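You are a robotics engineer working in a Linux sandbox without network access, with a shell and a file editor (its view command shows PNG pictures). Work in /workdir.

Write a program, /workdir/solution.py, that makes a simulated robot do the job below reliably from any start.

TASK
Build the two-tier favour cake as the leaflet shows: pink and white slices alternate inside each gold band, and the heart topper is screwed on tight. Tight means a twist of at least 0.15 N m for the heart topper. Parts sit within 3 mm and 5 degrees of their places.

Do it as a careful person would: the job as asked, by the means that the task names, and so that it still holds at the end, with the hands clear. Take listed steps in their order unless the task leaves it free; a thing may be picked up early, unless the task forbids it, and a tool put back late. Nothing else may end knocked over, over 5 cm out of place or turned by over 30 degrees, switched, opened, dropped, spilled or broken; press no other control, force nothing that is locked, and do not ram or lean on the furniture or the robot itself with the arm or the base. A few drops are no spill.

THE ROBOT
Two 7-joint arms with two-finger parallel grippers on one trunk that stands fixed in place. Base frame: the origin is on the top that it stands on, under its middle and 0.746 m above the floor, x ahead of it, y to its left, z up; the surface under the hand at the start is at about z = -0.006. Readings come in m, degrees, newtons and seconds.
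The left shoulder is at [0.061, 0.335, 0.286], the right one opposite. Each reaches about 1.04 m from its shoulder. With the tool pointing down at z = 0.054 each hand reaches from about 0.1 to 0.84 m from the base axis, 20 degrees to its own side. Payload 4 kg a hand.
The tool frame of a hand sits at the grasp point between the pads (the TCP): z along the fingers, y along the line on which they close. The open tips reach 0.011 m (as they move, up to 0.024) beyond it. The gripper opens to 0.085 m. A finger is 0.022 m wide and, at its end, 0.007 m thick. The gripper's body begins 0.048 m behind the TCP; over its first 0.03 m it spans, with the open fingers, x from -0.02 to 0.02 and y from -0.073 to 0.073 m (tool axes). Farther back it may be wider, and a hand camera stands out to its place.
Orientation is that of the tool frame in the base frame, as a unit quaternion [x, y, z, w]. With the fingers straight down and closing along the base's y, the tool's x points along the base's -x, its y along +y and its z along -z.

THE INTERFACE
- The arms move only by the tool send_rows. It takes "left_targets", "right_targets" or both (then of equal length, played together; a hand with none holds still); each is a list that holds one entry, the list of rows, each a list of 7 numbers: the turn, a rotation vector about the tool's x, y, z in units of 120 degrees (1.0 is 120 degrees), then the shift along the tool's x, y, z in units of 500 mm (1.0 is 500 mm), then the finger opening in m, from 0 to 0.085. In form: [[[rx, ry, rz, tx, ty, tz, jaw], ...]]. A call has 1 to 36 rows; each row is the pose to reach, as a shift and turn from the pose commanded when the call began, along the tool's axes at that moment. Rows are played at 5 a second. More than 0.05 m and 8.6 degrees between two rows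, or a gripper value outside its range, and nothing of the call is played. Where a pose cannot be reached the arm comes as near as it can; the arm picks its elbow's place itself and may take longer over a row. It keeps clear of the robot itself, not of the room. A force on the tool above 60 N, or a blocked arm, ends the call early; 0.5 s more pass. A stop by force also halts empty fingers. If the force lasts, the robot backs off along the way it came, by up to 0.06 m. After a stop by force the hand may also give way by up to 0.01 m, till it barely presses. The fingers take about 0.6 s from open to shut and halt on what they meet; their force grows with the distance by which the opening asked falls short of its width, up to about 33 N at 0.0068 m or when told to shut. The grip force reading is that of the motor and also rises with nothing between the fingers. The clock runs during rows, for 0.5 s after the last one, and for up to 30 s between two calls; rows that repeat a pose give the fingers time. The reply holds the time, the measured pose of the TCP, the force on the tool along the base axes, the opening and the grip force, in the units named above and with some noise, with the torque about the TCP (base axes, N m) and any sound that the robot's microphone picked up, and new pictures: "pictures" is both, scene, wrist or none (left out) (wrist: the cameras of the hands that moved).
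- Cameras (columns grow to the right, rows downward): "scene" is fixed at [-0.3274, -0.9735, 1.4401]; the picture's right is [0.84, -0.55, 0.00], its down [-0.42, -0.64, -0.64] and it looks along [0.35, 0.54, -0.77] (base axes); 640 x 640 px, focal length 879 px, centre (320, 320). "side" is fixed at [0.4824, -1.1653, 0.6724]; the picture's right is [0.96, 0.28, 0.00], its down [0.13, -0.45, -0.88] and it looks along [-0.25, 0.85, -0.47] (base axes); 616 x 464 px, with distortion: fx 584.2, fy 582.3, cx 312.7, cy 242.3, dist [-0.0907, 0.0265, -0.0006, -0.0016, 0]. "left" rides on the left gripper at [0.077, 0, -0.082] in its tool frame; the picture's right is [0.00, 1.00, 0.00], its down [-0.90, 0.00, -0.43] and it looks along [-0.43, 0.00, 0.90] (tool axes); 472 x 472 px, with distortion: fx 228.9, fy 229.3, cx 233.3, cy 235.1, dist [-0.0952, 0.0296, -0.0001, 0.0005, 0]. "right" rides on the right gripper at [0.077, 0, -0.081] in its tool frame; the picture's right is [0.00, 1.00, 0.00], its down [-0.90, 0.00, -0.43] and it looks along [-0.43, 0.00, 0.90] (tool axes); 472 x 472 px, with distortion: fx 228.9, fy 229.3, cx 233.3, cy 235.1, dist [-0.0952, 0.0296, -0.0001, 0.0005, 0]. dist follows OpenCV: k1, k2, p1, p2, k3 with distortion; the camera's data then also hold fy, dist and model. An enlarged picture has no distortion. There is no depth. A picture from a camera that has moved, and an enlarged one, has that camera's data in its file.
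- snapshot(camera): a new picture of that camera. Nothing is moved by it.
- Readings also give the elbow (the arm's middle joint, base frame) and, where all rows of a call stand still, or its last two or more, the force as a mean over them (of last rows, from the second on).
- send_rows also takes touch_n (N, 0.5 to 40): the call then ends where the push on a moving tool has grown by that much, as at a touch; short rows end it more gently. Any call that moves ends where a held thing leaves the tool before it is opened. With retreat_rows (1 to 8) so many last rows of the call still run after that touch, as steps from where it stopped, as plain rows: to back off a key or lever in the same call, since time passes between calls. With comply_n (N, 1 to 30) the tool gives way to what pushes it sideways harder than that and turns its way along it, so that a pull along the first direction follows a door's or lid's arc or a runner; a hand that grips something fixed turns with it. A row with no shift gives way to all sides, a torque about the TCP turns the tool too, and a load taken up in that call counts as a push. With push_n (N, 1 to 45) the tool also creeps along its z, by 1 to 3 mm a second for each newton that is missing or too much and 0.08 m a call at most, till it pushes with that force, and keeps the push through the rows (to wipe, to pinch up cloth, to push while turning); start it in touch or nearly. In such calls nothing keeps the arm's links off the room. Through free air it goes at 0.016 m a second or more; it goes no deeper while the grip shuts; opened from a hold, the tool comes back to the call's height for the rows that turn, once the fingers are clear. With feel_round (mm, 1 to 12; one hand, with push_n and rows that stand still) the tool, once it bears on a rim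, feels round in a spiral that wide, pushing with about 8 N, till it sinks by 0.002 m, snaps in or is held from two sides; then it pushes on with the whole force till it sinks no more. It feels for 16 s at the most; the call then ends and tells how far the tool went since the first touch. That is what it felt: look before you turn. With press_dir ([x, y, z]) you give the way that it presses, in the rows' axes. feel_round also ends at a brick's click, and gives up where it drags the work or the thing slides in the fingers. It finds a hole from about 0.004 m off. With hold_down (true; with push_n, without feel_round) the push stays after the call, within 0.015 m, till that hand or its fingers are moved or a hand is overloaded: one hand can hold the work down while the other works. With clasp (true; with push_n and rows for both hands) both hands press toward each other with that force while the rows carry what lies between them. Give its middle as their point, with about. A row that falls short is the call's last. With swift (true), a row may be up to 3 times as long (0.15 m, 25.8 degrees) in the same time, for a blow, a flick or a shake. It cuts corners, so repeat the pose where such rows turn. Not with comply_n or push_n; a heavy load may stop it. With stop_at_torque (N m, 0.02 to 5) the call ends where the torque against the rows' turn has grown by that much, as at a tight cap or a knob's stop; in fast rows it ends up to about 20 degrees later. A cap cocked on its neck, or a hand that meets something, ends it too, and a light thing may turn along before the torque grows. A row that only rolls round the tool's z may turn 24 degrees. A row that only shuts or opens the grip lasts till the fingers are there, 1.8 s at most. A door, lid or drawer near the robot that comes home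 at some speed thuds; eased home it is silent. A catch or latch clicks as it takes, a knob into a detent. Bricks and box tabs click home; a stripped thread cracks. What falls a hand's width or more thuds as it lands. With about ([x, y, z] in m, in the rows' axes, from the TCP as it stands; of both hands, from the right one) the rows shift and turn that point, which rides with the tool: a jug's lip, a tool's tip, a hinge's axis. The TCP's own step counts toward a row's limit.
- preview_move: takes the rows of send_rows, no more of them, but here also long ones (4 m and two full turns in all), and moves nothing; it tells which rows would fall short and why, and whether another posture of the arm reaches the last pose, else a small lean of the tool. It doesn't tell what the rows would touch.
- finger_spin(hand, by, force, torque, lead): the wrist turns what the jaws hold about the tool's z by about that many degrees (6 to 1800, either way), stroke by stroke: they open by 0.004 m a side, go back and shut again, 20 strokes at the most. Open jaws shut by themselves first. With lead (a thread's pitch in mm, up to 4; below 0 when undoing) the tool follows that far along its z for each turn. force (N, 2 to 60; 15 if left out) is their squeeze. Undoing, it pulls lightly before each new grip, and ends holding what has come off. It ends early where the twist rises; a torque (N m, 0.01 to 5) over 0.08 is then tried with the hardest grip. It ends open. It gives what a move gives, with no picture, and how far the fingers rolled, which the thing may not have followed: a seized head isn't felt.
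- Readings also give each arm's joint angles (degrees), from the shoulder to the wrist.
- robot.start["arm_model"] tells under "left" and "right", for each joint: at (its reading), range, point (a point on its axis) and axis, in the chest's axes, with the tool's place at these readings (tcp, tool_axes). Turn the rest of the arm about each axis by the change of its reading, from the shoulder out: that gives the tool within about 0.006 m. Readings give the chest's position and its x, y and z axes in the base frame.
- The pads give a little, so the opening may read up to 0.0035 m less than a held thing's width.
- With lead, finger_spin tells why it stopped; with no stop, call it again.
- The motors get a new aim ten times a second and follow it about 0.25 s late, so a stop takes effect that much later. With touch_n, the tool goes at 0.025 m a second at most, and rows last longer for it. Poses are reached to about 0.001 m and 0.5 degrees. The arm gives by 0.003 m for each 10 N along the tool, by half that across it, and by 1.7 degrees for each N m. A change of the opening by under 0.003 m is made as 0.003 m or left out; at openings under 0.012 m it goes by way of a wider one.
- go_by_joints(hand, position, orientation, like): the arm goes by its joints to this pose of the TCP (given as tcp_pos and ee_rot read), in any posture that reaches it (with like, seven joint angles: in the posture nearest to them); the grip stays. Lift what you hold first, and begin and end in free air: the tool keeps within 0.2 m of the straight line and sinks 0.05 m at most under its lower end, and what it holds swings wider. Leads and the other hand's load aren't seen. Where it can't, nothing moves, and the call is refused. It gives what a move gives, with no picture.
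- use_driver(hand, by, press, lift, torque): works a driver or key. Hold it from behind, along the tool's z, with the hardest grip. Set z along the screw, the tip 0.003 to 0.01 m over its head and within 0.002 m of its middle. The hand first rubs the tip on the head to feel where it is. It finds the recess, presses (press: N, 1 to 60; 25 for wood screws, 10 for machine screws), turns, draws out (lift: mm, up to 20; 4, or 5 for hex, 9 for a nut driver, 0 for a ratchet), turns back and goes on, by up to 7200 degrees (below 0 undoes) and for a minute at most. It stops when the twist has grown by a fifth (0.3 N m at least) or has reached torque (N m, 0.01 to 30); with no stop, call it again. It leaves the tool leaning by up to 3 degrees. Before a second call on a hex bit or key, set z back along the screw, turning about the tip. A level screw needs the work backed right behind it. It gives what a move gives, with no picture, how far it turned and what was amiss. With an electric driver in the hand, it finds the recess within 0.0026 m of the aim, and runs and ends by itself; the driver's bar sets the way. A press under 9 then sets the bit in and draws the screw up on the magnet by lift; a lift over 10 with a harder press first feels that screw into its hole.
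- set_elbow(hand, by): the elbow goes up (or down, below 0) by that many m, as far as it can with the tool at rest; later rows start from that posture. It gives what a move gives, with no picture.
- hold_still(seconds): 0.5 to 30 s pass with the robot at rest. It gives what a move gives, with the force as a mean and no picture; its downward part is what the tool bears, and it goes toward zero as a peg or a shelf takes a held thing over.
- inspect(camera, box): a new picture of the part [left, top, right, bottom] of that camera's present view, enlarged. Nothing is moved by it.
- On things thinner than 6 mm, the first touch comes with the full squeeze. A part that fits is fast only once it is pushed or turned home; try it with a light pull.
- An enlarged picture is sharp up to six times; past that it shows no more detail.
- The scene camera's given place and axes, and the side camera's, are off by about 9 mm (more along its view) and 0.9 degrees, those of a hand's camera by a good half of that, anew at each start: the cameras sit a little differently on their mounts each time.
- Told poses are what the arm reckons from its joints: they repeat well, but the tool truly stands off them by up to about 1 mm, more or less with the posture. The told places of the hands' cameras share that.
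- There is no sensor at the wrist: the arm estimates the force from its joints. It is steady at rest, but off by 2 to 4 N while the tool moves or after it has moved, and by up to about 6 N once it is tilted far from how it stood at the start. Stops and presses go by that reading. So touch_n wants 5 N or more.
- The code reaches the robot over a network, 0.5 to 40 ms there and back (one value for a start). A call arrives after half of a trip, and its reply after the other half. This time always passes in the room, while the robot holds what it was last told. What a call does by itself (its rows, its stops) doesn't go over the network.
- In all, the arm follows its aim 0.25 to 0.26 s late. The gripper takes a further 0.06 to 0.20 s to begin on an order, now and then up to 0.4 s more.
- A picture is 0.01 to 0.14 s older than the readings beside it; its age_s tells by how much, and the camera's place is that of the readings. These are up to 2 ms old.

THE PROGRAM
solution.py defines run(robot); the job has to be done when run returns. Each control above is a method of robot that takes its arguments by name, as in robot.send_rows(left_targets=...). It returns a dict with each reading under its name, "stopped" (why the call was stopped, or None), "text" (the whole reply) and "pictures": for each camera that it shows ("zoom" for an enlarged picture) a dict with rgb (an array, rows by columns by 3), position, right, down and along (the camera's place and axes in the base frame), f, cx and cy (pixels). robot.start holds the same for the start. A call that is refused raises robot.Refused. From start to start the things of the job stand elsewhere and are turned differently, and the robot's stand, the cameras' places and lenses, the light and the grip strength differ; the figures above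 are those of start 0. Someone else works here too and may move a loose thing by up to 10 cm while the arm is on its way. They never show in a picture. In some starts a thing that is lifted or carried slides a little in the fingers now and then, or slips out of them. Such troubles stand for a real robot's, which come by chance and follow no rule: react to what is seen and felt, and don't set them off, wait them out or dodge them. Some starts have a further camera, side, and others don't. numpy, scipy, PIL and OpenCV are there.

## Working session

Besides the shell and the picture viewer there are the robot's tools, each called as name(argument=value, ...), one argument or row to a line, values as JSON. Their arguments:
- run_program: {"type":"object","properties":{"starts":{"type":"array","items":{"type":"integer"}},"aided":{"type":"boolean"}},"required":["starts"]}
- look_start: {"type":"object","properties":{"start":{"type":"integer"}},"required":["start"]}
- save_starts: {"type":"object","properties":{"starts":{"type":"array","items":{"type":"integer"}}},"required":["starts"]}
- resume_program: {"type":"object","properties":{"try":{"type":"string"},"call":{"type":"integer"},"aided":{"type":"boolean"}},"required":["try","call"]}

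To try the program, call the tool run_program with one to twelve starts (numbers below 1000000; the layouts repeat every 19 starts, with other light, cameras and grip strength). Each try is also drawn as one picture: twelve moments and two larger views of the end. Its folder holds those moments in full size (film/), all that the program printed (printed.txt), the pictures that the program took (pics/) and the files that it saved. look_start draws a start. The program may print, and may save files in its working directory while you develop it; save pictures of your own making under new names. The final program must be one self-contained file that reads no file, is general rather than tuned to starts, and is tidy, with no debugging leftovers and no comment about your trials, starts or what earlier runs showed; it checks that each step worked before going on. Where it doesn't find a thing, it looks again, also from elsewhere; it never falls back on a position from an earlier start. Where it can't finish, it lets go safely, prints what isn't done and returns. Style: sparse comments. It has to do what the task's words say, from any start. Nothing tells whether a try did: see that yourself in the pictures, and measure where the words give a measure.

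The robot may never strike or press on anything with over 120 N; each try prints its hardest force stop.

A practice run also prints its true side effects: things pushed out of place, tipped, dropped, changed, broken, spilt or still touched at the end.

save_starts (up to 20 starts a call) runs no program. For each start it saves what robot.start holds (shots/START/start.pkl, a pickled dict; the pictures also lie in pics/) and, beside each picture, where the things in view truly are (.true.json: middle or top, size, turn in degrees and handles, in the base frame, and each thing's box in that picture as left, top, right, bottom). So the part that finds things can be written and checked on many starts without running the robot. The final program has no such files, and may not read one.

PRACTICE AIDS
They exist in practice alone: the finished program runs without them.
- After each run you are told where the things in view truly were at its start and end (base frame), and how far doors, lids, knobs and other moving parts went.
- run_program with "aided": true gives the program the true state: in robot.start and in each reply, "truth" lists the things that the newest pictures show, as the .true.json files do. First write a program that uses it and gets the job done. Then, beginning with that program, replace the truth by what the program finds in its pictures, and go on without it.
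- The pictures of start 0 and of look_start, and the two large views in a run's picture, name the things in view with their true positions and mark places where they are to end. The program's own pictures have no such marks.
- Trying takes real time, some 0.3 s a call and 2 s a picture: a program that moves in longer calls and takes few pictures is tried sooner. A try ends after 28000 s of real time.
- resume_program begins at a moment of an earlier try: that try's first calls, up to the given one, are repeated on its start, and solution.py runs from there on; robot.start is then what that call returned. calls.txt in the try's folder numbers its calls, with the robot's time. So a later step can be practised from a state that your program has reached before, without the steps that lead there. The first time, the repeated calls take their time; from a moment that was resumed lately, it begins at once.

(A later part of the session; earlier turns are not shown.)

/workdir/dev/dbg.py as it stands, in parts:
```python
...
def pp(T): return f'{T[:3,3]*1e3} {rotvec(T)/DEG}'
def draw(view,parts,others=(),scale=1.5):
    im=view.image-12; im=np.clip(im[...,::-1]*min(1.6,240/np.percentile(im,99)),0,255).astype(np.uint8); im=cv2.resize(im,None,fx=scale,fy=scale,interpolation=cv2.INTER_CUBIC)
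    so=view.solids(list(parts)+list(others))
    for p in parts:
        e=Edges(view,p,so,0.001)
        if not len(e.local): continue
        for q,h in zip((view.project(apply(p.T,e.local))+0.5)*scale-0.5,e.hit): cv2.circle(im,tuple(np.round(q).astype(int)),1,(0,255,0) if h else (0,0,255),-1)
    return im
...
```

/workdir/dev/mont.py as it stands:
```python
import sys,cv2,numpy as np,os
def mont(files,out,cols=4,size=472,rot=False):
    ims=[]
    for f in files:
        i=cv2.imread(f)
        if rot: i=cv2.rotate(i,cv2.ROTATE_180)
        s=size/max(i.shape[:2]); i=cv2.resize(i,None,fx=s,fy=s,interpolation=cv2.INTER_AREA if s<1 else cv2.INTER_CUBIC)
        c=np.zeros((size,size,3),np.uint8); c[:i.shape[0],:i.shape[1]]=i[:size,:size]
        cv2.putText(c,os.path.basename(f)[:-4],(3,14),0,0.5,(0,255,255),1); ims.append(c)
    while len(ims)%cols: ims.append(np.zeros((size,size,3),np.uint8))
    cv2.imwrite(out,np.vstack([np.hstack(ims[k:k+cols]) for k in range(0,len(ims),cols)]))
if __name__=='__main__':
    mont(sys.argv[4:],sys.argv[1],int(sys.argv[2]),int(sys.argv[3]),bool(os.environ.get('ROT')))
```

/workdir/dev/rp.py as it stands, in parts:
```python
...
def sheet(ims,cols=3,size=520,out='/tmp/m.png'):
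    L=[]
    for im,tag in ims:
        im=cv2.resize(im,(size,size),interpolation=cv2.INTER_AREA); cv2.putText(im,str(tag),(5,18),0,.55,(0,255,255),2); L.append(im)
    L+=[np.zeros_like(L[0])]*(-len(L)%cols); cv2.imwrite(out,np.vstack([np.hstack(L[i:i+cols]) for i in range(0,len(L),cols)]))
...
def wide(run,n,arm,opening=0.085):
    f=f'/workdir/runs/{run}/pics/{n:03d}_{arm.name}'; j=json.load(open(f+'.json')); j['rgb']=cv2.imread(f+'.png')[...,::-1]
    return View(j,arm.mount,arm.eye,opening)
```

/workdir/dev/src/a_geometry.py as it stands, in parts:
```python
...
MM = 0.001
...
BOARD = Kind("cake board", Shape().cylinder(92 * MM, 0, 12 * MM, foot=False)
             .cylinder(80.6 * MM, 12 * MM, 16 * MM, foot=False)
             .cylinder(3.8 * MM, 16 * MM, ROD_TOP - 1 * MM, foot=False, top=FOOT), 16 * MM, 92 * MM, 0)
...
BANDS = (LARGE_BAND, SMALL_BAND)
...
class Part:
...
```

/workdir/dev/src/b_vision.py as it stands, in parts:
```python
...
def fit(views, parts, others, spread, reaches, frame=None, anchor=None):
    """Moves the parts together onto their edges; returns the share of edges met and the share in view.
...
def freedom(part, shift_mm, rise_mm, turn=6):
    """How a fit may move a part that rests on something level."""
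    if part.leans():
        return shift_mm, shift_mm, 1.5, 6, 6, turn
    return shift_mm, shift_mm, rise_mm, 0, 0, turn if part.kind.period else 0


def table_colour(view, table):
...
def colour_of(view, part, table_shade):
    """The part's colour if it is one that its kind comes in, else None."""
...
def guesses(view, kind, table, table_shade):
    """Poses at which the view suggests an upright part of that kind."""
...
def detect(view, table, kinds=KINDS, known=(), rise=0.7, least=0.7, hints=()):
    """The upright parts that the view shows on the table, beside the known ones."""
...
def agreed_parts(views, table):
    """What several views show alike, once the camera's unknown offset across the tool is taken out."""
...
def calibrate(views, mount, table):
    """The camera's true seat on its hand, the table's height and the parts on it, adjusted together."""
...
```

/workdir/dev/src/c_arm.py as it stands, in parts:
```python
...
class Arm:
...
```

```bash
cd /workdir/dev && cat rp.py hook.py dbg.py lg.sh ed.py; sed -n 130,150p src/b_vision.py; ls ../runs | tail -20; ls ../runs/027_start36 ../runs/027_start36/pics | head -80
```

```text
"""replay: recs(run) -> logged fits with their views"""
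import glob,json,pickle,sys,os
exec(''.join(open(f).read() for f in sorted(glob.glob('/workdir/dev/src/*.py'))))
_d=open('/workdir/dev/dbg.py').read(); exec(_d[_d.index('def pp'):_d.index('def show')]); np.set_printoptions(precision=1,suppress=True,linewidth=200)
K={k.name:k for k in KINDS}
def parts_of(L): return [Part(K[n],*r) for n,*r in L]
def recs(run,upto=2000):
    run='/workdir/runs/'+run; J=[(f,json.load(open(f))) for f in sorted(glob.glob(run+'/pics/*_zoom.json'),key=lambda f:int(os.path.basename(f).split('_')[0]))[:700]]
    f=open(run+'/fits.pkl','rb'); k=0
    while True:
        try: r=pickle.load(f)
        except Exception: return
        if r['n']>upto: return
        for i in range(k,len(J)):
            j=J[i][1]
            if abs(j['f']-r['view']['focal'][0])<0.06 and abs(j['cx']-.5-r['view']['centre'][0])<0.06 and abs(j['cy']-.5-r['view']['centre'][1])<0.06: break
        else: continue
        k=i+1; r['file']=J[i][0][:-4]+'png'; r['parts']=parts_of(r['parts']); r['others']=parts_of(r['others']); r['part']=r['parts'][0]; yield r
def view_of(r):
    v=View.__new__(View); vars(v).update(r['view']); rgb=cv2.imread(r['file'])[...,::-1]
    v.image=cv2.GaussianBlur(rgb.astype(np.float32),(0,0),0.8)+12; v.gripper=(hand_shape(round(r['width'],3),1.3*MM,wrist=False),v.tool); return v
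def sheet(ims,cols=3,size=520,out='/tmp/m.png'):
    L=[]
    for im,tag in ims:
        im=cv2.resize(im,(size,size),interpolation=cv2.INTER_AREA); cv2.putText(im,str(tag),(5,18),0,.55,(0,255,255),2); L.append(im)
    L+=[np.zeros_like(L[0])]*(-len(L)%cols); cv2.imwrite(out,np.vstack([np.hstack(L[i:i+cols]) for i in range(0,len(L),cols)]))
def state(run,n):
    d=pickle.load(open(f'/workdir/runs/{run}/state{n}.pkl','rb')); job=Job.__new__(Job); job.held=None; job.tried=Counter(); job.H=np.eye(4); job.arms=[]; vars(job).update(d['rest'])
    for v in d['arms']:
        a=Arm.__new__(Arm); vars(a).update(v); job.arms.append(a)
    job.arm=[a for a in job.arms if a.name==d['arm']][0]; job.loose=parts_of(d['loose']); job.cake=parts_of(d['cake']); job.area=d['rest'].get('area',cv2.convexHull(cloud_of(job.others())[:, :2].astype(np.float32))); return job
def wide(run,n,arm,opening=0.085):
    f=f'/workdir/runs/{run}/pics/{n:03d}_{arm.name}'; j=json.load(open(f+'.json')); j['rgb']=cv2.imread(f+'.png')[...,::-1]
    return View(j,arm.mount,arm.eye,opening)
_fit=fit; _REC=open('fits.pkl','wb'); _LAST={}
def _ser(ps): return [(p.kind.name,p.T,p.colour,p.match) for p in ps]
def fit(views,parts,others,spread,reaches,frame=None,*more):
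    import sys; who=sys._getframe(1).f_code.co_name
    T0=parts[0].T; v=views[0]
    if who not in('detect','refresh','detect_lying','detect_leaning') and _LAST.get('v') is not v:
        _pk.dump(dict(n=_N[0],who=who.replace('fit_held','measure_held'),view={k:x for k,x in vars(v).items() if k not in('image','gripper')},width=_LAST['w'],parts=_ser(parts),others=_ser(others)),_REC); _REC.flush()
    out=_fit(views,parts,others,spread,reaches,frame,*more)
    if who not in('detect','refresh','detect_lying','detect_leaning'): _LAST['v']=v
    if who not in('detect','refresh','detect_lying','detect_leaning','fit_held') and not (who=='measure' and spread[0]==1.2):
        D=inv(frame)@parts[0].T@inv(T0)@frame if frame is not None else shift(*-T0[:3,3])@parts[0].T@inv(T0)@shift(*T0[:3,3])
        say(' ',who,parts[0],'at',parts[0].T[:3,3]*1e3,'d',pp(D),'m %.2f s %.2f'%out[:2]); (out[0]<0.65 or parts[0].leans()) and show(views[0],parts,f'{who} {out[0]:.2f}',others)
    return out
_vi=View.__init__
def _vinit(s,picture,mount,eye,opening): _LAST['w']=opening; _vi(s,picture,mount,eye,opening)
View.__init__=_vinit
_mh=Job.measure_held
def _mh2(s):
    H=s.H; _LAST['v']=None
    try: return _mh(s)
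    finally:
        v=_LAST['v']
        if v:
            D=s.H@inv(H); p=replace(s.held,T=v.tool@s.H); m=_fit([v],[replace(p)],s.cake if p.kind in BANDS else [],(0,)*6,(1,)); big=np.linalg.norm(D[:3,3])>1.8*MM or np.linalg.norm(rotvec(D))>1.8*DEG
            say('  held',p,'d',pp(D),'m %.2f s %.2f'%m,'SLIDE'*bool(big))
            if big or m[0]<0.75: show(v,[p],f'held {m[0]:.2f}',s.cake)
Job.measure_held=_mh2
def _ti(s,msg): Exception.__init__(s,msg); say('TROUBLE',msg)
Trouble.__init__=_ti
def _wrap(cls,name,after):
    f=getattr(cls,name)
    def g(self,*a,**k):
        r=f(self,*a,**k); after(self,r,*a,**k); return r
    setattr(cls,name,g)
def _pl(self,p,*a,**k):
    if p: say('PLAN',p.part,p.arm.name,'from',p.start[:2,3]*1e3,'to',p.goal[:3,3]*1e3,round(heading(p.goal)/DEG),'facing',round(heading(p.grip.G)/DEG),'tilt',round(p.grip.tilt/DEG),'cost %.1f'%p.cost)
    else: say('NO PLAN',a[0],a[0].T[:2,3]*1e3)
_wrap(Job,'plan',_pl)
_wrap(Arm,'set_jaws',lambda s,r,w:say('  jaws',round(w*1e3,1),round(s.width*1e3,1),s.reading('gripper_force'),s.reading('wrist_force')))
def _py(s,r,path,**k):
    if k.get('touch_n') or r: say('  guarded',bool(r),'err',(s.T[:3,3]-path[-1][:3,3])*1e3,s.reading('wrist_force'))
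_wrap(Arm,'play',_py)
_wrap(Arm,'unwind',lambda s,r:say('  UNWIND',s.reading('joint angles'),s.T[:3,3]*1e3))
_le=Arm.lift_elbow
def _le2(s):
    j,T=s.reading('joint angles'),s.T; n=_N[0]; _le(s); n!=_N[0] and say('  elbow',j.round(),s.reading('joint angles').round())
Arm.lift_elbow=_le2
_wrap(Job,'twist',lambda s,r,a,*x,**k:say('  twist',round(a/DEG),bool(r),'tw %.1f'%(s.arm.polar(s.arm.T)[2]/DEG),'M %.2f'%s.arm.reading('ft_torque')[2],'F',s.arm.reading('wrist_force'),'w %.1f'%(s.arm.width*1e3)))
_wrap(Job,'tighten',lambda s,r:say('CHECK tight'))
_acc=Job.accept
def _acc2(s,p):
    D=inv(min(s.free_seats(p.kind,p.colour),key=lambda T:apart(T,p.T)))@p.T; r=_acc(s,p); say('CHECK'*(not r),'seated',p,pp(D)); return r
Job.accept=_acc2
def _st(s,r,view,*a):
    for p in r: say('CHECK stray',p,pp(p.T),'%.2f'%p.match)
_wrap(Job,'strays',_st)
_fl=Job.feel_level
def _fl2(s): t=s.arm.table; _fl(s); say('level',s.arm.name,'%.1f %.1f'%(t*1e3,s.arm.table*1e3))
Job.feel_level=_fl2
def save_state(job):
    _pk.dump(dict(n=_N[0],arm=job.arm.name,arms=[{k:v for k,v in vars(a).items() if k not in('robot',)} for a in job.arms],
      rest={k:v for k,v in vars(job).items() if k not in('robot','arms','arm','loose','cake') and (k=='area' or isinstance(v,(int,float,bool,str)))},
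      loose=[(p.kind.name,p.T,p.colour,p.match) for p in job.loose],cake=[(p.kind.name,p.T,p.colour,p.match) for p in job.cake]),open(f'state{_N[0]}.pkl','wb')); say('STATE',_N[0],len(job.loose),len(job.cake))
def load_state(robot,f):
    d=_pk.load(open(f,'rb')); job=Job.__new__(Job); job.robot=robot; job.held=None; job.tried=Counter(); job.came_from=[]; job.cake_lost=job.tight=False; job.tries=0; job.flaws=[]; job.held_width=0; job.H=np.eye(4); _N[0]=d['n']; job.arms=[]; vars(job).update(d['rest'])
    for v in d['arms']:
        a=Arm.__new__(Arm); vars(a).update(v); a.robot=robot; job.arms.append(a)
    job.arm=[a for a in job.arms if a.name==d['arm']][0]; K={k.name:k for k in KINDS}
    job.loose=[Part(K[n],*r) for n,*r in d['loose']]; job.cake=[Part(K[n],*r) for n,*r in d['cake']]
    return job
_wrap(Job,'add',lambda s,r,*a,**k:save_state(s))
def _sv(s,r):
    for a in s.arms: say(a.name,a.eye[:3,3]*1e3,rotvec(a.eye)*1e3,round(a.table*1e3,1))
    say('lacking',[(k.name,c) for k,c in STOCK if s.lacking(k,c)]); save_state(s)
_wrap(Job,'survey',_sv)
_run=run
def run(robot):
    try: _run(Spy(robot))
    except Trouble as e: print(e)
    except _Limit: print('LIMIT')
    except Exception as e:
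        import traceback; say('CRASH',traceback.format_exc()[-900:]); print('CRASH',repr(e)[:100])
    say('END'); say('real',round(_os.stat('log.txt').st_mtime-_T0),'cpu',round(_tm.process_time()))
import pickle as _pk, os as _os, time as _tm
_T0=_tm.time(); _MAX=[1100,5400]
class _Limit(BaseException): pass
np.set_printoptions(precision=1,suppress=True,linewidth=200)
_LOG=open('log.txt','w'); _N=[0,0]; _JL=open('joints.txt','w')
_T0=_os.stat('log.txt').st_mtime
def say(*a): print(f'[{_N[0]}]',*a,file=_LOG,flush=True)
def pp(T): return f'{T[:3,3]*1e3} {rotvec(T)/DEG}'
def draw(view,parts,others=(),scale=1.5):
    im=view.image-12; im=np.clip(im[...,::-1]*min(1.6,240/np.percentile(im,99)),0,255).astype(np.uint8); im=cv2.resize(im,None,fx=scale,fy=scale,interpolation=cv2.INTER_CUBIC)
    so=view.solids(list(parts)+list(others))
    for p in parts:
        e=Edges(view,p,so,0.001)
        if not len(e.local): continue
        for q,h in zip((view.project(apply(p.T,e.local))+0.5)*scale-0.5,e.hit): cv2.circle(im,tuple(np.round(q).astype(int)),1,(0,255,0) if h else (0,0,255),-1)
    return im
def show(view,parts,tag,others=()):
    _os.makedirs('dbg',exist_ok=True); im=draw(view,parts,others); cv2.putText(im,f'{_N[0]} {tag}',(5,20),0,.6,(0,255,255),2); _N[1]+=1
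    cv2.imwrite(f'dbg/{_N[1]:03d}_{_N[0]:03d}.jpg',im)
class Spy:
    def __init__(s,r): s.r=r; s.start=r.start; s.Refused=r.Refused
    def __getattr__(s,k):
        def call(**kw):
            if _N[0]>_MAX[0] or _os.stat('log.txt').st_mtime-_T0>_MAX[1]: raise _Limit()
            _N[0]+=1
            try: rep=getattr(s.r,k)(**kw)
            except s.Refused as e: say('TEXT refused',k,e); raise
            if k=='preview_move' and 'short' in rep['text']: say('preview',rep['text'][:300].replace('\n',' '))
            if k=='send_rows': h='left' if 'left_targets' in kw else 'right'; print(_N[0],h,rep[h+'_tcp_pos'],rep[h+'_joint angles'],file=_JL,flush=True)
            if rep.get('stopped'): say('STOP',rep['stopped'][:150])
            for l in rep['text'].split('\n'):
                if any(w in l for w in('sound','heard','out of reach','microphone')) and k!='preview_move': say('TEXT',l[:200])
            return rep
        return call
#!/bin/bash
# lg.sh run [from to]: digest, or the log between two calls
if [ -n "$2" ]; then awk -F'[][]' -v a=$2 -v b=$3 '$2>=a&&$2<=b' /workdir/runs/$1/log.txt | grep -v STOP | sed 's/  */ /g; s/-0\. /0 /g; s/\. / /g' | cut -c1-${W:-130}; exit; fi
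for d in /workdir/runs/$1*; do echo "== $(basename $d) $(grep STATE $d/log.txt | tail -1) $(tail -1 $d/log.txt)"; grep -E "TROUBLE|SLIDE|NO PLAN|TEXT|CRASH|lacking \[\(|CHECK" $d/log.txt | grep -v -E "can: row 1$|SLIDE|NO PLAN red" | sed 's/  */ /g; s/the force on the tool changed.*/touch/; s/; the commanded.*//' | cut -c1-130 | head -${H:-12}; done
def sub(f,*pairs):
    f='/workdir/dev/'+(f if f in('hook.py','dbg.py','rp.py','x.py') else 'src/'+f); s=open(f).read()
    for a,b in pairs:
        if isinstance(a,tuple): i=s.index(a[0]); j=s.index(a[1],i) if a[1] else len(s); s=s[:i]+b+s[j:]
        else: assert a in s,a; s=s.replace(a,b)
    open(f,'w').write(s)
        for view in views:
            solids = view.solids(others + parts)
            found += [Edges(view, p, solids, reach * MM) for p in parts]
        H, g = np.diag(spread ** -2.0), -x / spread ** 2
        for edges in found:
            points, rate, error = edges.equations(edges.part.T)
            J = motion_rows(points, rate, frame @ shift(*x[:3]))
            H += J.T @ (J * edges.weight[:, None])
            g += J.T @ (edges.weight * error)
        x += np.linalg.solve(H, g)
        for p, T in zip(parts, before):
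            p.T = frame @ pose(x[:3], x[3:]) @ inv(frame) @ T
    hits = np.concatenate([e.hit[e.sort != FOOT] for e in found])
    return hits.sum() / max(len(hits), 15), np.mean([e.shown for e in found])


def freedom(part, shift_mm, rise_mm, turn=6):
    """How a fit may move a part that rests on something level."""
    if part.leans():
        return shift_mm, shift_mm, 1.5, 6, 6, turn
    return shift_mm, shift_mm, rise_mm, 0, 0, turn if part.kind.period else 0
026_start27
026_start28
026_start29
026_start32
026_start33
026_start34
027_start19
027_start21
027_start22
027_start23
027_start24
027_start26
027_start28
027_start30
027_start31
027_start35
027_start36
027_start37
028_start28
029_start28
../runs/027_start36:
calls.txt
film
film.png
fits.pkl
joints.txt
log.txt
pics
printed.txt
solution.py

../runs/027_start36/pics:
000_left.json
000_left.png
000_right.json
000_right.png
000_scene.json
000_scene.png
000_side.json
000_side.png
010_left.json
010_left.png
013_left.json
013_left.png
015_left.json
015_left.png
018_left.json
018_left.png
020_left.json
020_left.png
023_left.json
023_left.png
027_right.json
027_right.png
030_right.json
030_right.png
032_right.json
032_right.png
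035_right.json
035_right.png
037_right.json
037_right.png
040_right.json
040_right.png
044_right.json
044_right.png
046_right.json
046_right.png
049_right.json
049_right.png
051_right.json
051_right.png
054_right.json
054_right.png
056_right.json
056_right.png
```

```bash
cd /workdir/dev && P=../runs/027_start36/pics; python mont.py /tmp/m.png 4 400 $P/000_scene.png $P/027_right.png $P/030_right.png $P/032_right.png $P/035_right.png $P/037_right.png $P/040_right.png $P/044_right.png; ls ../shots | head -50; ls ../shots/17
```

```text
0
1
10
11
12
13
14
15
16
17
18
2
3
4
5
6
7
8
9
pics
start.pkl
```

View /tmp/m.png

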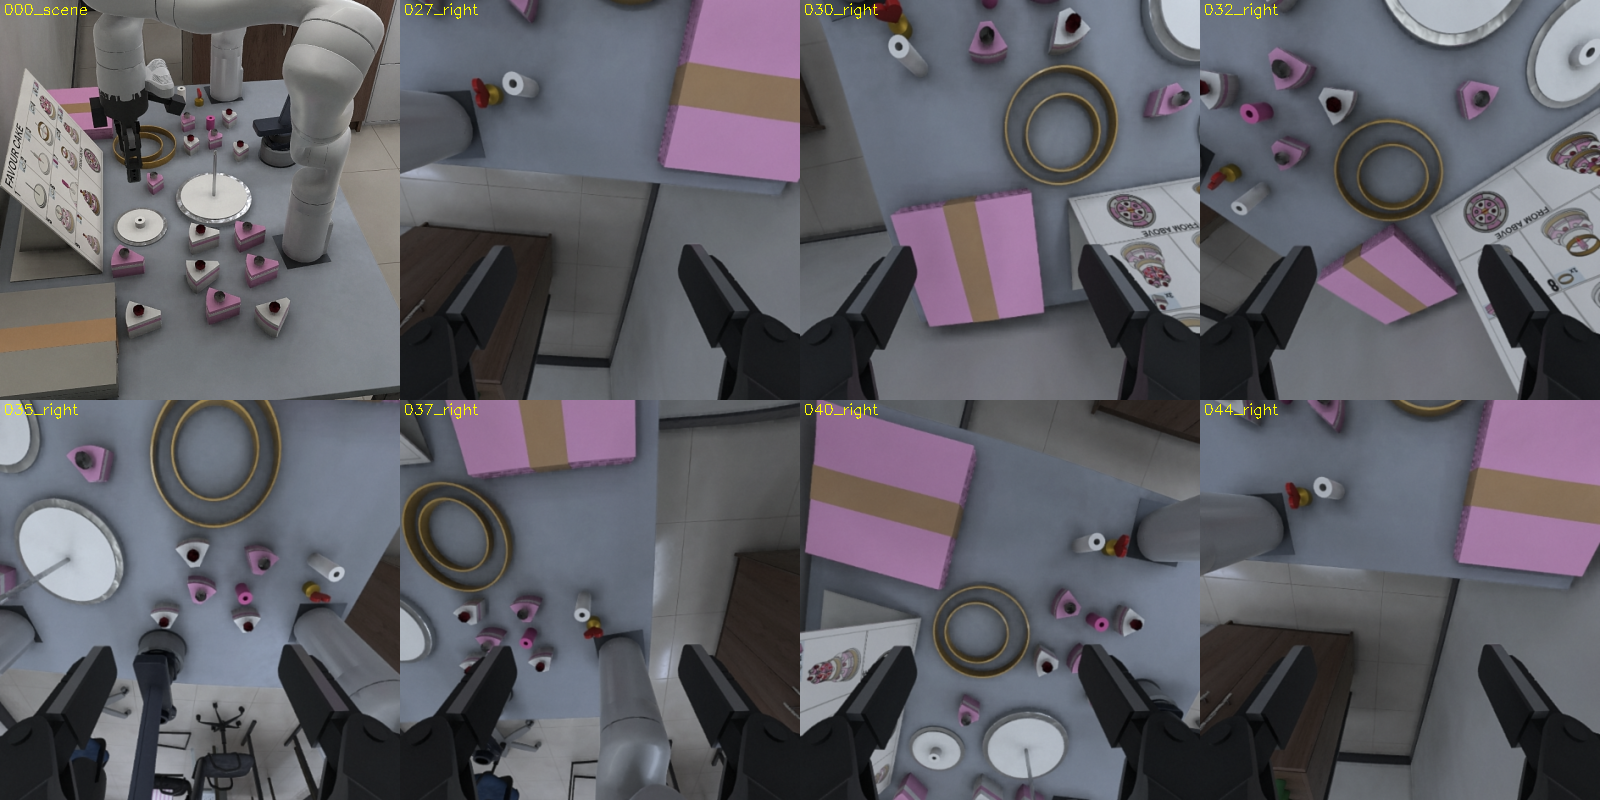

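save_starts(
  starts=[36],
)

```text
shots/36: start.pkl, pics/000_scene.true.json, pics/000_right.true.json, pics/000_left.true.json, pics/000_side.true.json
```

```bash
cd /workdir/dev && cat > t.py <<'E'
exec(open('rp.py').read())
class R: start=pickle.load(open('/workdir/shots/36/start.pkl','rb'))
tr={}
for c in('scene','left','right','side'):
    j=json.load(open(f'/workdir/shots/36/pics/000_{c}.true.json'))
    for t in (j if isinstance(j,list) else j.get('things',j)): tr[t['name']+str(np.round(t['centre'],3))]=t
for t in tr.values(): print(t['name'],np.array(t['centre'])*1e3)
for name,ns in(('left',(10,13,15,18,20,23)),('right',(27,30,32,35,37,40))):
    arm=Arm(R,name); views=[wide('027_start36',n,arm) for n in ns]
    for v in views: print([(str(p),tuple((p.T[:3,3]*1e3).round().astype(int).tolist()),round(float(p.match),2)) for p in detect(v,arm.table,rise=6,least=0.55)], table_colour(v,arm.table))
    parts,off=agreed_parts(views,arm.table); print(off*1e3,[str(p) for p in parts])
    eye,table,parts,ag=calibrate(views,arm.mount,arm.table); print(pp(eye),table,ag)
E
OMP_NUM_THREADS=1 python t.py
```

```text
cake board [215. 136.  76.]
long white pillar [ 206. -283.   32.]
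large gold band [ 346. -104.    9.]
silver tier plate [403. 186.  11.]
short pink pillar [ 149. -161.   17.]
small gold band [ 354. -104.    8.]
large pink cake slice [171. 288.  29.]
large white cake slice [185. 502.  29.]
large pink cake slice [177. 389.  29.]
large white cake slice [273. 274.  29.]
large pink cake slice [280. 460.  29.]
large white cake slice [298. 371.  29.]
large pink cake slice [445. 307.  29.]
large white cake slice [438. 456.  29.]
small pink cake slice [155. -84.  24.]
small white cake slice [101. -19.  24.]
[('white tier plate', (400, 181, -3), 0.93), ('white large slice', (277, 267, 1), 1.0), ('pink large slice', (175, 281, 1), 0.88), ('white large slice', (440, 450, -4), 0.87), ('pink large slice', (180, 382, 0), 0.87), ('pink large slice', (448, 300, -3), 0.84), ('white large slice', (188, 499, -1), 0.82), ('white large slice', (301, 366, -1), 0.79), ('pink large slice', (283, 453, -4), 0.75)] [4.7 4.7 4.7]
[('white tier plate', (395, 188, -4), 0.95), ('gold small band', (348, -102, -3), 0.97), ('white cake board', (207, 137, -1), 0.87), ('pink large slice', (445, 307, -3), 0.99), ('pink large slice', (172, 288, 3), 0.98), ('white large slice', (436, 456, -1), 0.94), ('pink large slice', (279, 459, 2), 0.92), ('white large slice', (298, 373, 1), 0.87), ('white large slice', (272, 274, 0), 0.82), ('pink small slice', (341, 59, -3), 0.8), ('pink large slice', (176, 390, 2), 0.75), ('white long pillar', (490, -40, -11), 0.68)] [4.7 4.7 4.7]
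[('gold large band', (340, -104, -3), 0.99), ('gold small band', (349, -104, -4), 1.0), ('white cake board', (208, 136, -2), 0.86), ('pink large slice', (444, 303, -3), 0.96), ('pink large slice', (177, 387, 0), 0.94), ('pink large slice', (172, 285, 0), 0.93), ('white large slice', (273, 271, -1), 0.91), ('white tier plate', (397, 187, -6), 0.83), ('pink small slice', (342, 58, -4), 0.76), ('white small slice', (220, -74, -4), 0.61)] [4.7 4.7 4.7]
[('white cake board', (218, 135, -4), 0.95), ('gold large band', (351, -105, -1), 0.95), ('gold small band', (359, -104, -1), 1.0), ('white tier plate', (407, 186, -2), 0.96), ('pink small slice', (352, 57, 0), 1.0), ('pink short pillar', (151, -166, -7), 0.96), ('pink large slice', (186, 387, -3), 0.89), ('red heart topper', (155, -296, -7), 0.91), ('pink large slice', (182, 286, -3), 0.82), ('white large slice', (284, 271, -2), 0.78), ('white small slice', (98, -173, -3), 0.74), ('white small slice', (112, -19, 1), 0.73), ('white small slice', (231, -74, -2), 0.7)] [4.7 4.7 4.8]
[('white cake board', (219, 133, -3), 0.95), ('white tier plate', (407, 185, -2), 0.94), ('white large slice', (309, 371, 0), 1.0), ('pink large slice', (188, 387, -3), 0.95), ('white large slice', (448, 456, -4), 0.91), ('pink small slice', (353, 58, -1), 0.89), ('pink large slice', (183, 286, -1), 0.85), ('white large slice', (195, 504, -2), 0.8), ('white large slice', (284, 271, -1), 0.79), ('pink large slice', (290, 458, -4), 0.75), ('white small slice', (109, -21, -3), 0.69), ('pink large slice', (452, 305, 6), 0.61)] [4.7 4.7 4.7]
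[('white cake board', (217, 141, -4), 0.91), ('white tier plate', (406, 193, -1), 0.89), ('pink large slice', (181, 293, 0), 0.94), ('pink large slice', (289, 465, 1), 0.9), ('pink large slice', (454, 311, 1), 0.89), ('white large slice', (282, 278, 0), 0.89), ('pink large slice', (186, 394, 0), 0.85), ('pink small slice', (351, 64, -3), 0.83), ('white large slice', (307, 376, 4), 0.81), ('white small slice', (229, -67, -6), 0.58)] [4.7 4.7 4.7]
[-5. -2.  0.] ['pink large slice', 'white large slice', 'pink large slice', 'white tier plate', 'pink small slice', 'white cake board', 'pink large slice', 'white large slice', 'pink large slice', 'gold small band', 'white small slice', 'white large slice', 'gold large band', 'white large slice', 'white small slice']
[-0.5  3.1 -1.2] [-0.5 -0.4 -0. ] 0.00046989534254077955 0.96138302649304
[('red heart topper', (139, -280, -3), 0.64)] [4.7 4.8 4.9]
[('white small slice', (216, -72, 13), 0.72)] [4.7 4.8 4.9]
[('pink short pillar', (135, -163, 5), 0.96), ('red heart topper', (139, -295, 8), 0.93), ('white long pillar', (195, -294, 4), 0.88), ('pink small slice', (147, -81, 13), 0.74), ('pink small slice', (340, 66, 9), 0.72), ('white long pillar', (389, 187, -20), 0.62)] [4.6 4.7 4.8]
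[('white long pillar', (214, -287, 8), 0.98), ('pink short pillar', (151, -163, 3), 0.97), ('red heart topper', (157, -295, 6), 0.93), ('gold small band', (365, -105, -2), 0.59), ('pink small slice', (221, -180, 11), 0.64), ('pink small slice', (162, -84, 7), 0.62), ('white small slice', (232, -71, 9), 0.56)] [4.8 4.8 4.9]
[('white long pillar', (211, -283, 12), 0.99), ('pink small slice', (152, -69, -3), 0.71), ('white small slice', (80, -161, -7), 0.69), ('red heart topper', (146, -286, -5), 0.65), ('white small slice', (224, -54, -5), 0.6)] [4.6 4.7 4.8]
[('pink short pillar', (139, -161, 1), 0.96), ('pink small slice', (349, 73, -3), 0.73), ('white small slice', (78, -174, -2), 0.65), ('red heart topper', (141, -299, -6), 0.59)] [4.6 4.7 4.8]
[-8.  3.  0.] ['red heart topper', 'pink short pillar', 'white long pillar', 'pink small slice', 'white small slice', 'white small slice']
[1.7 6.7 6.5] [ 0.2  0.2 -0. ] -0.00038128826995655556 0.43654434250764523
```

```bash
cd /workdir/dev && cat > t.py <<'E'
exec(open('rp.py').read())
class R: start=pickle.load(open('/workdir/shots/36/start.pkl','rb'))
arm=Arm(R,'right'); views=[wide('027_start36',n,arm) for n in (27,30,32,35,37,40)]
print({k:v for k,v in arm.lens.items() if k!='rgb'})
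for v in views[1:]:
    ts=table_colour(v,arm.table)
    for kind in BANDS+(BOARD,):
        for T in guesses(v,kind,arm.table,ts):
            p=Part(kind,T,'gold' if kind in BANDS else 'white'); m=fit([v],[p],[],freedom(p,4,6,15),(5,4,3,2.5,2,1.5)); print(kind.name,T[:3,3]*1e3,p.T[:3,3]*1e3,np.round(m,2)*100,colour_of(v,p,ts))
    print()
eye,table,parts,ag=calibrate(views,arm.mount,arm.table); print(pp(eye),table,ag)
sheet([(draw(v,parts,scale=2),i) for i,v in enumerate(views[2:])],2,900)
E
OMP_NUM_THREADS=1 python t.py
```

```text
{'position': array([ 0.3, -0.1,  0.4]), 'right': array([0., 1., 0.]), 'down': array([ 0.9, -0. ,  0.4]), 'along': array([ 0.4,  0. , -0.9]), 'f': 228.9, 'cx': 233.3, 'cy': 235.1, 'fy': 229.3, 'dist': array([-0.1,  0. , -0. ,  0. ,  0. ]), 'model': 'radial', 'age_s': 0.135}
small band [346.  -91.8  -6. ] [345.8 -93.1  -2.9] [ 48. 100.] None
cake board [364.  -49.8  -6. ] [364.3 -51.   -2.9] [18. 99.] white
cake board [ 313.  -135.3   -6. ] [ 312.2 -135.7   -6.2] [ 18. 100.] None
cake board [338.5 -97.8  -6. ] [338.7 -96.7  -4.9] [43. 99.] None

large band [ 349.5 -106.6   -6. ] [ 348.5 -105.3   -2.2] [ 39. 100.] None
small band [ 349.5 -100.6   -6. ] [ 349.9 -101.2   -7.5] [ 42. 100.] gold
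cake board [558.   65.9  -6. ] [558.7  65.8  -7. ] [33. 97.] white
cake board [348.  -54.1  -6. ] [347.9 -54.3  -5.8] [16. 99.] None

small band [ 365.6 -105.4   -6. ] [ 364.9 -105.1   -1.5] [59. 95.] gold
cake board [ 358.1 -102.4   -6. ] [ 358.2 -103.3   -1.7] [50. 82.] None
cake board [223.1 154.1  -6. ] [223.5 156.4  -8. ] [31. 98.] white
cake board [ 337.1 -138.4   -6. ] [ 336.6 -138.9   -4.1] [16. 95.] None

large band [358.4 -90.2  -6. ] [357.4 -90.9  -5.2] [ 40. 100.] None
small band [359.9 -79.7  -6. ] [359.4 -80.5  -3.8] [ 39. 100.] gold
cake board [ 322.4 -126.2   -6. ] [ 322.2 -125.    -6.9] [21. 99.] None

small band [355.8 -93.5  -6. ] [356.1 -94.9   0. ] [ 52. 100.] None
cake board [213.3 161.5  -6. ] [213.3 160.1  -7.8] [47. 12.] None
cake board [372.3 -51.5  -6. ] [372.5 -51.9  -4.6] [19. 71.] white
cake board [ 321.3 -137.    -6. ] [ 320.5 -139.3   -2.7] [ 22. 100.] None

[1.7 6.7 6.5] [ 0.2  0.2 -0. ] -0.00038128826995655556 0.43654434250764523
```

View /tmp/m.png

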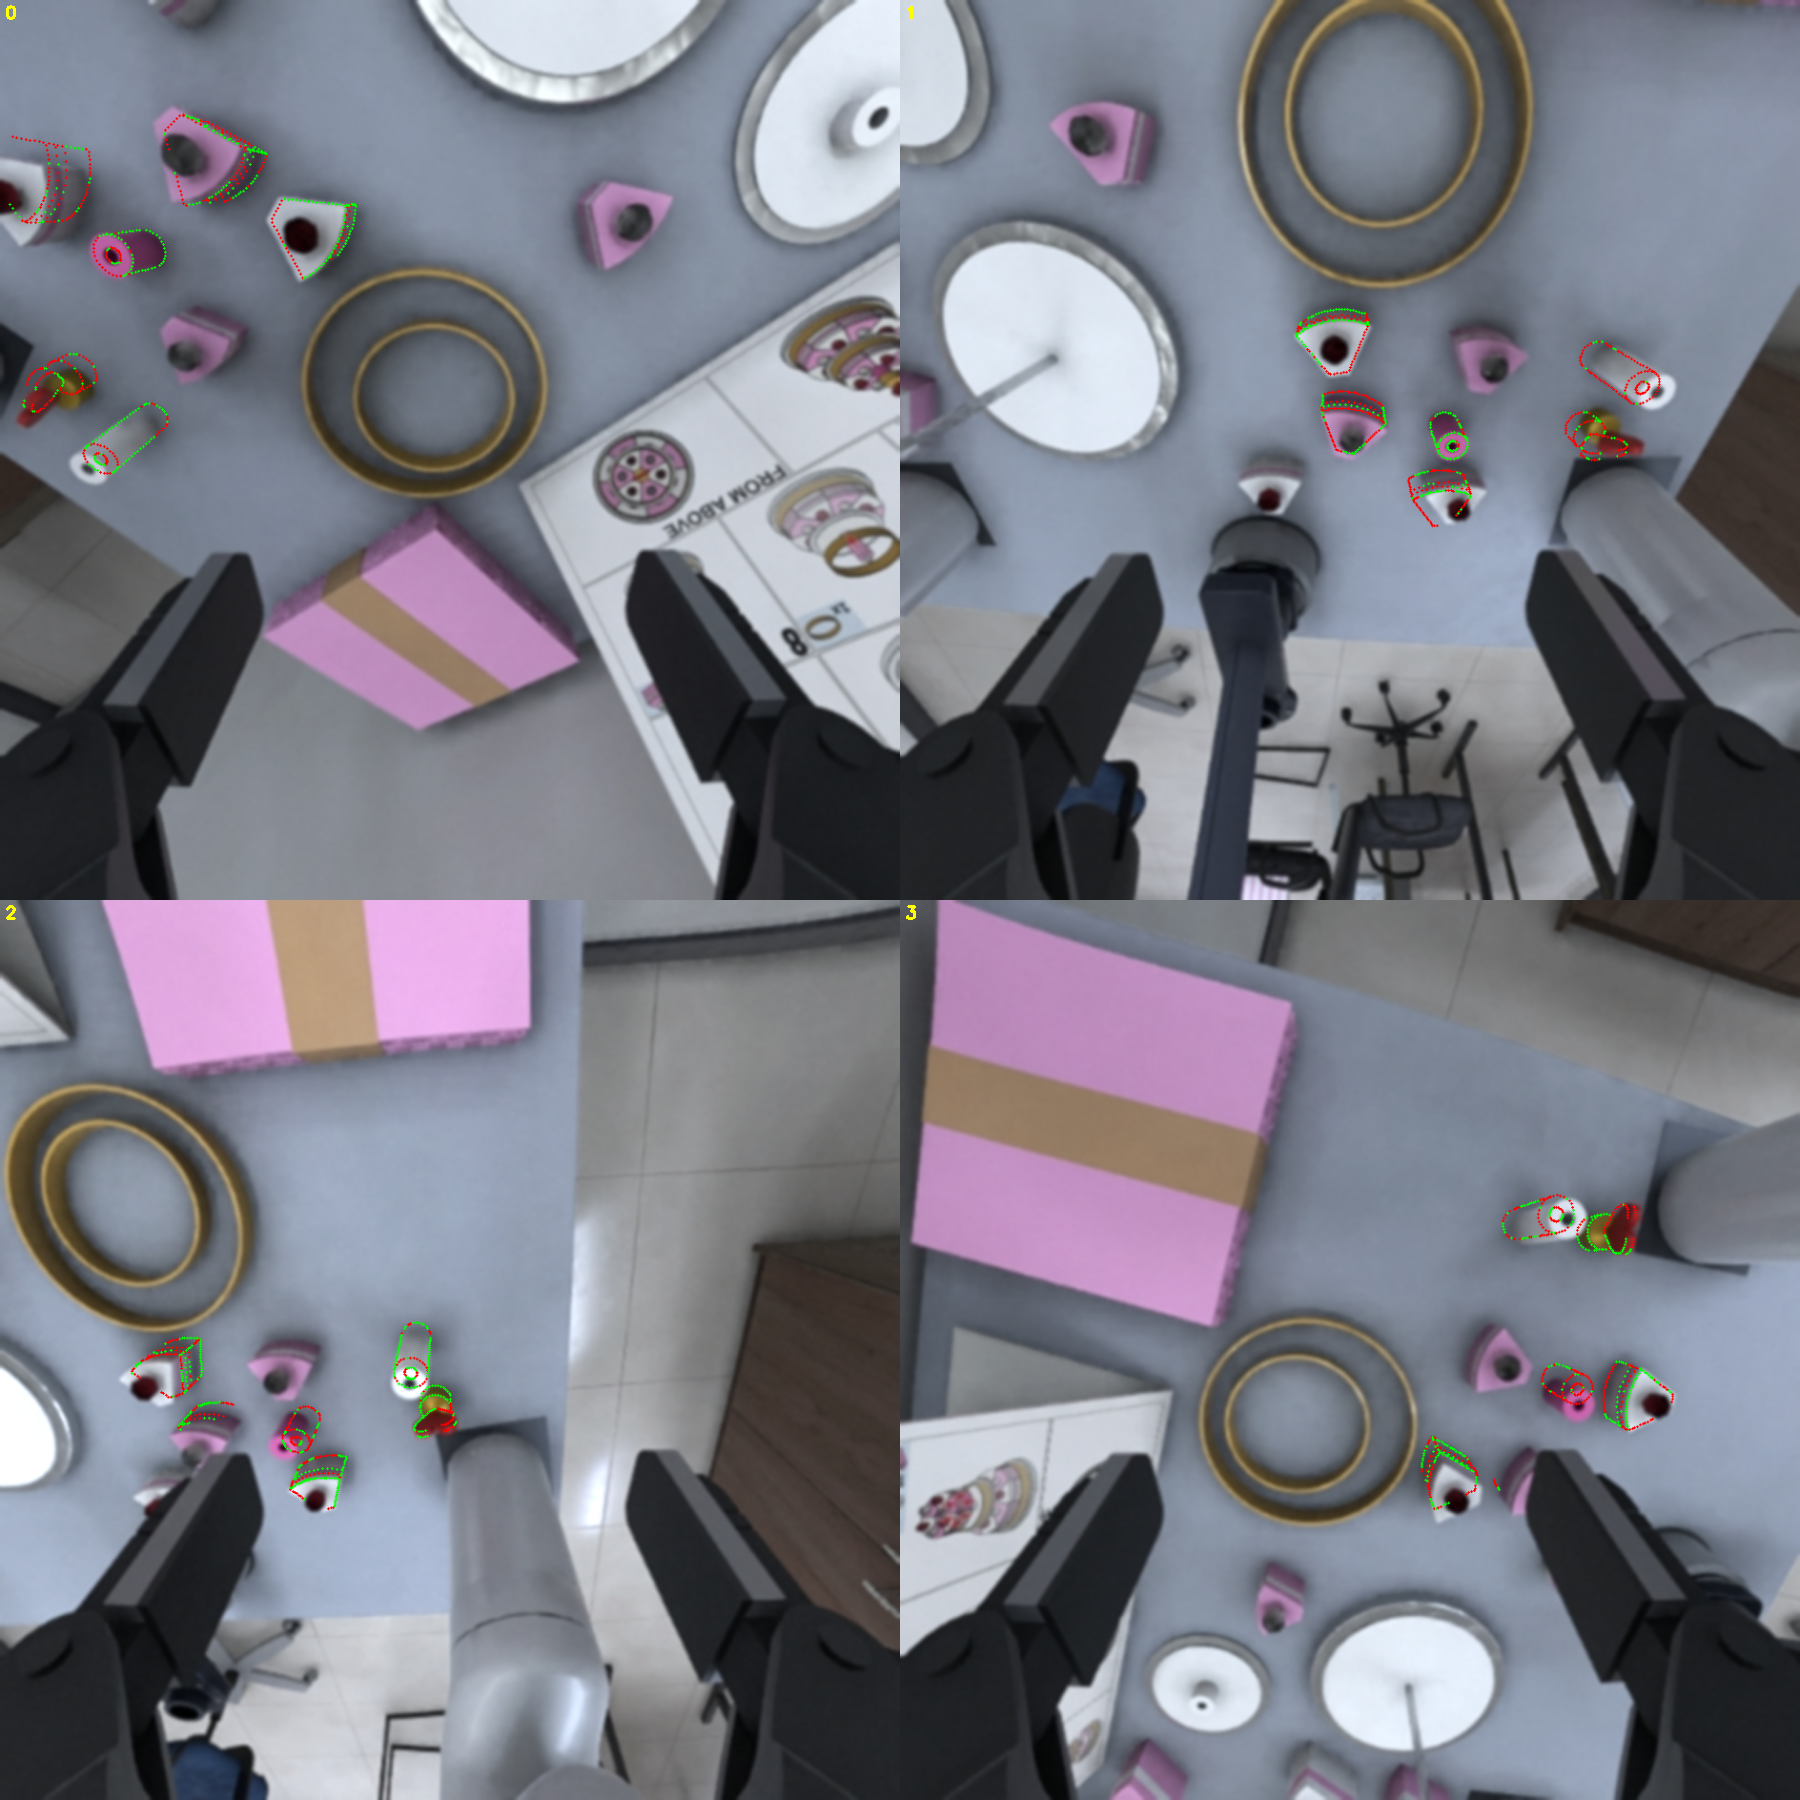

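```bash
cd /workdir/dev && grep -hE "^\[[0-9]+\] (left|right) \[" ../runs/02[4-7]*/log.txt | sed 's/  */ /g' | python -c "
import sys,re,numpy as np
A=np.array([[float(x) for x in re.findall(r'-?\d+\.?\d*',l)[1:]] for l in sys.stdin]); np.set_printoptions(precision=1,suppress=True,linewidth=200)
print(len(A),A.mean(0),A.std(0),A.min(0),A.max(0),sep='\n'); print(np.sort(A[:,2]))"
cat > t.py <<'E'
exec(open('rp.py').read())
import time
class R: start=pickle.load(open('/workdir/shots/36/start.pkl','rb'))
arm=Arm(R,'right')
for tb in (6,18,30):
    views=[wide('027_start36',n,arm) for n in (27,30,32,35,37,40)]; t=time.time()
    eye,table,parts,ag=calibrate(views,arm.mount,tb*MM); print(tb,pp(eye),table,ag,len(parts),time.time()-t)
E
OMP_NUM_THREADS=1 python t.py
```

```text
76
[ 0.1  1.4 -0.7 -0.6 -0.3  0.9 -5.8]
[3.2 2.7 5.6 5.3 4.9 5.5 2.6]
[ -8.6  -5.8 -13.9 -12.5 -10.  -19.2 -10.6]
[ 6.4  8.8 12.8  9.3 14.6 13.8 -0.8]
[-13.9 -12.1 -12.1 -10.8 -10.1  -9.7  -9.4  -9.4  -7.8  -7.5  -6.5  -5.4  -5.2  -5.1  -5.   -4.8  -4.5  -4.5  -4.4  -4.2  -4.   -4.   -3.8  -3.6  -3.5  -3.5  -3.2  -3.2  -2.6  -2.4  -2.4  -2.2  -2.1
  -1.9  -1.8  -1.1  -1.   -0.7  -0.6  -0.2  -0.1   0.    0.5   0.8   0.9   1.    1.    1.2   1.7   1.8   1.9   2.3   2.3   2.4   2.5   2.6   2.6   3.4   3.5   3.8   3.8   4.3   4.9   5.    5.2   5.5
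   6.    6.    6.1   6.1   7.5   7.7   8.    9.3  12.1  12.8]
6 [ 1.   0.6 18.9] [0.  0.1 0.5] 0.000580534578809525 0.9697224558452481 10 8.41067385673523
18 [ 1.   0.7 18.7] [0.  0.1 0.5] 0.0007943961529221807 0.9691444600280504 10 8.252450704574585
30 [ 1.   0.8 18.6] [0.  0.1 0.5] 0.0007711337470169041 0.9792307692307692 9 7.912349224090576
```

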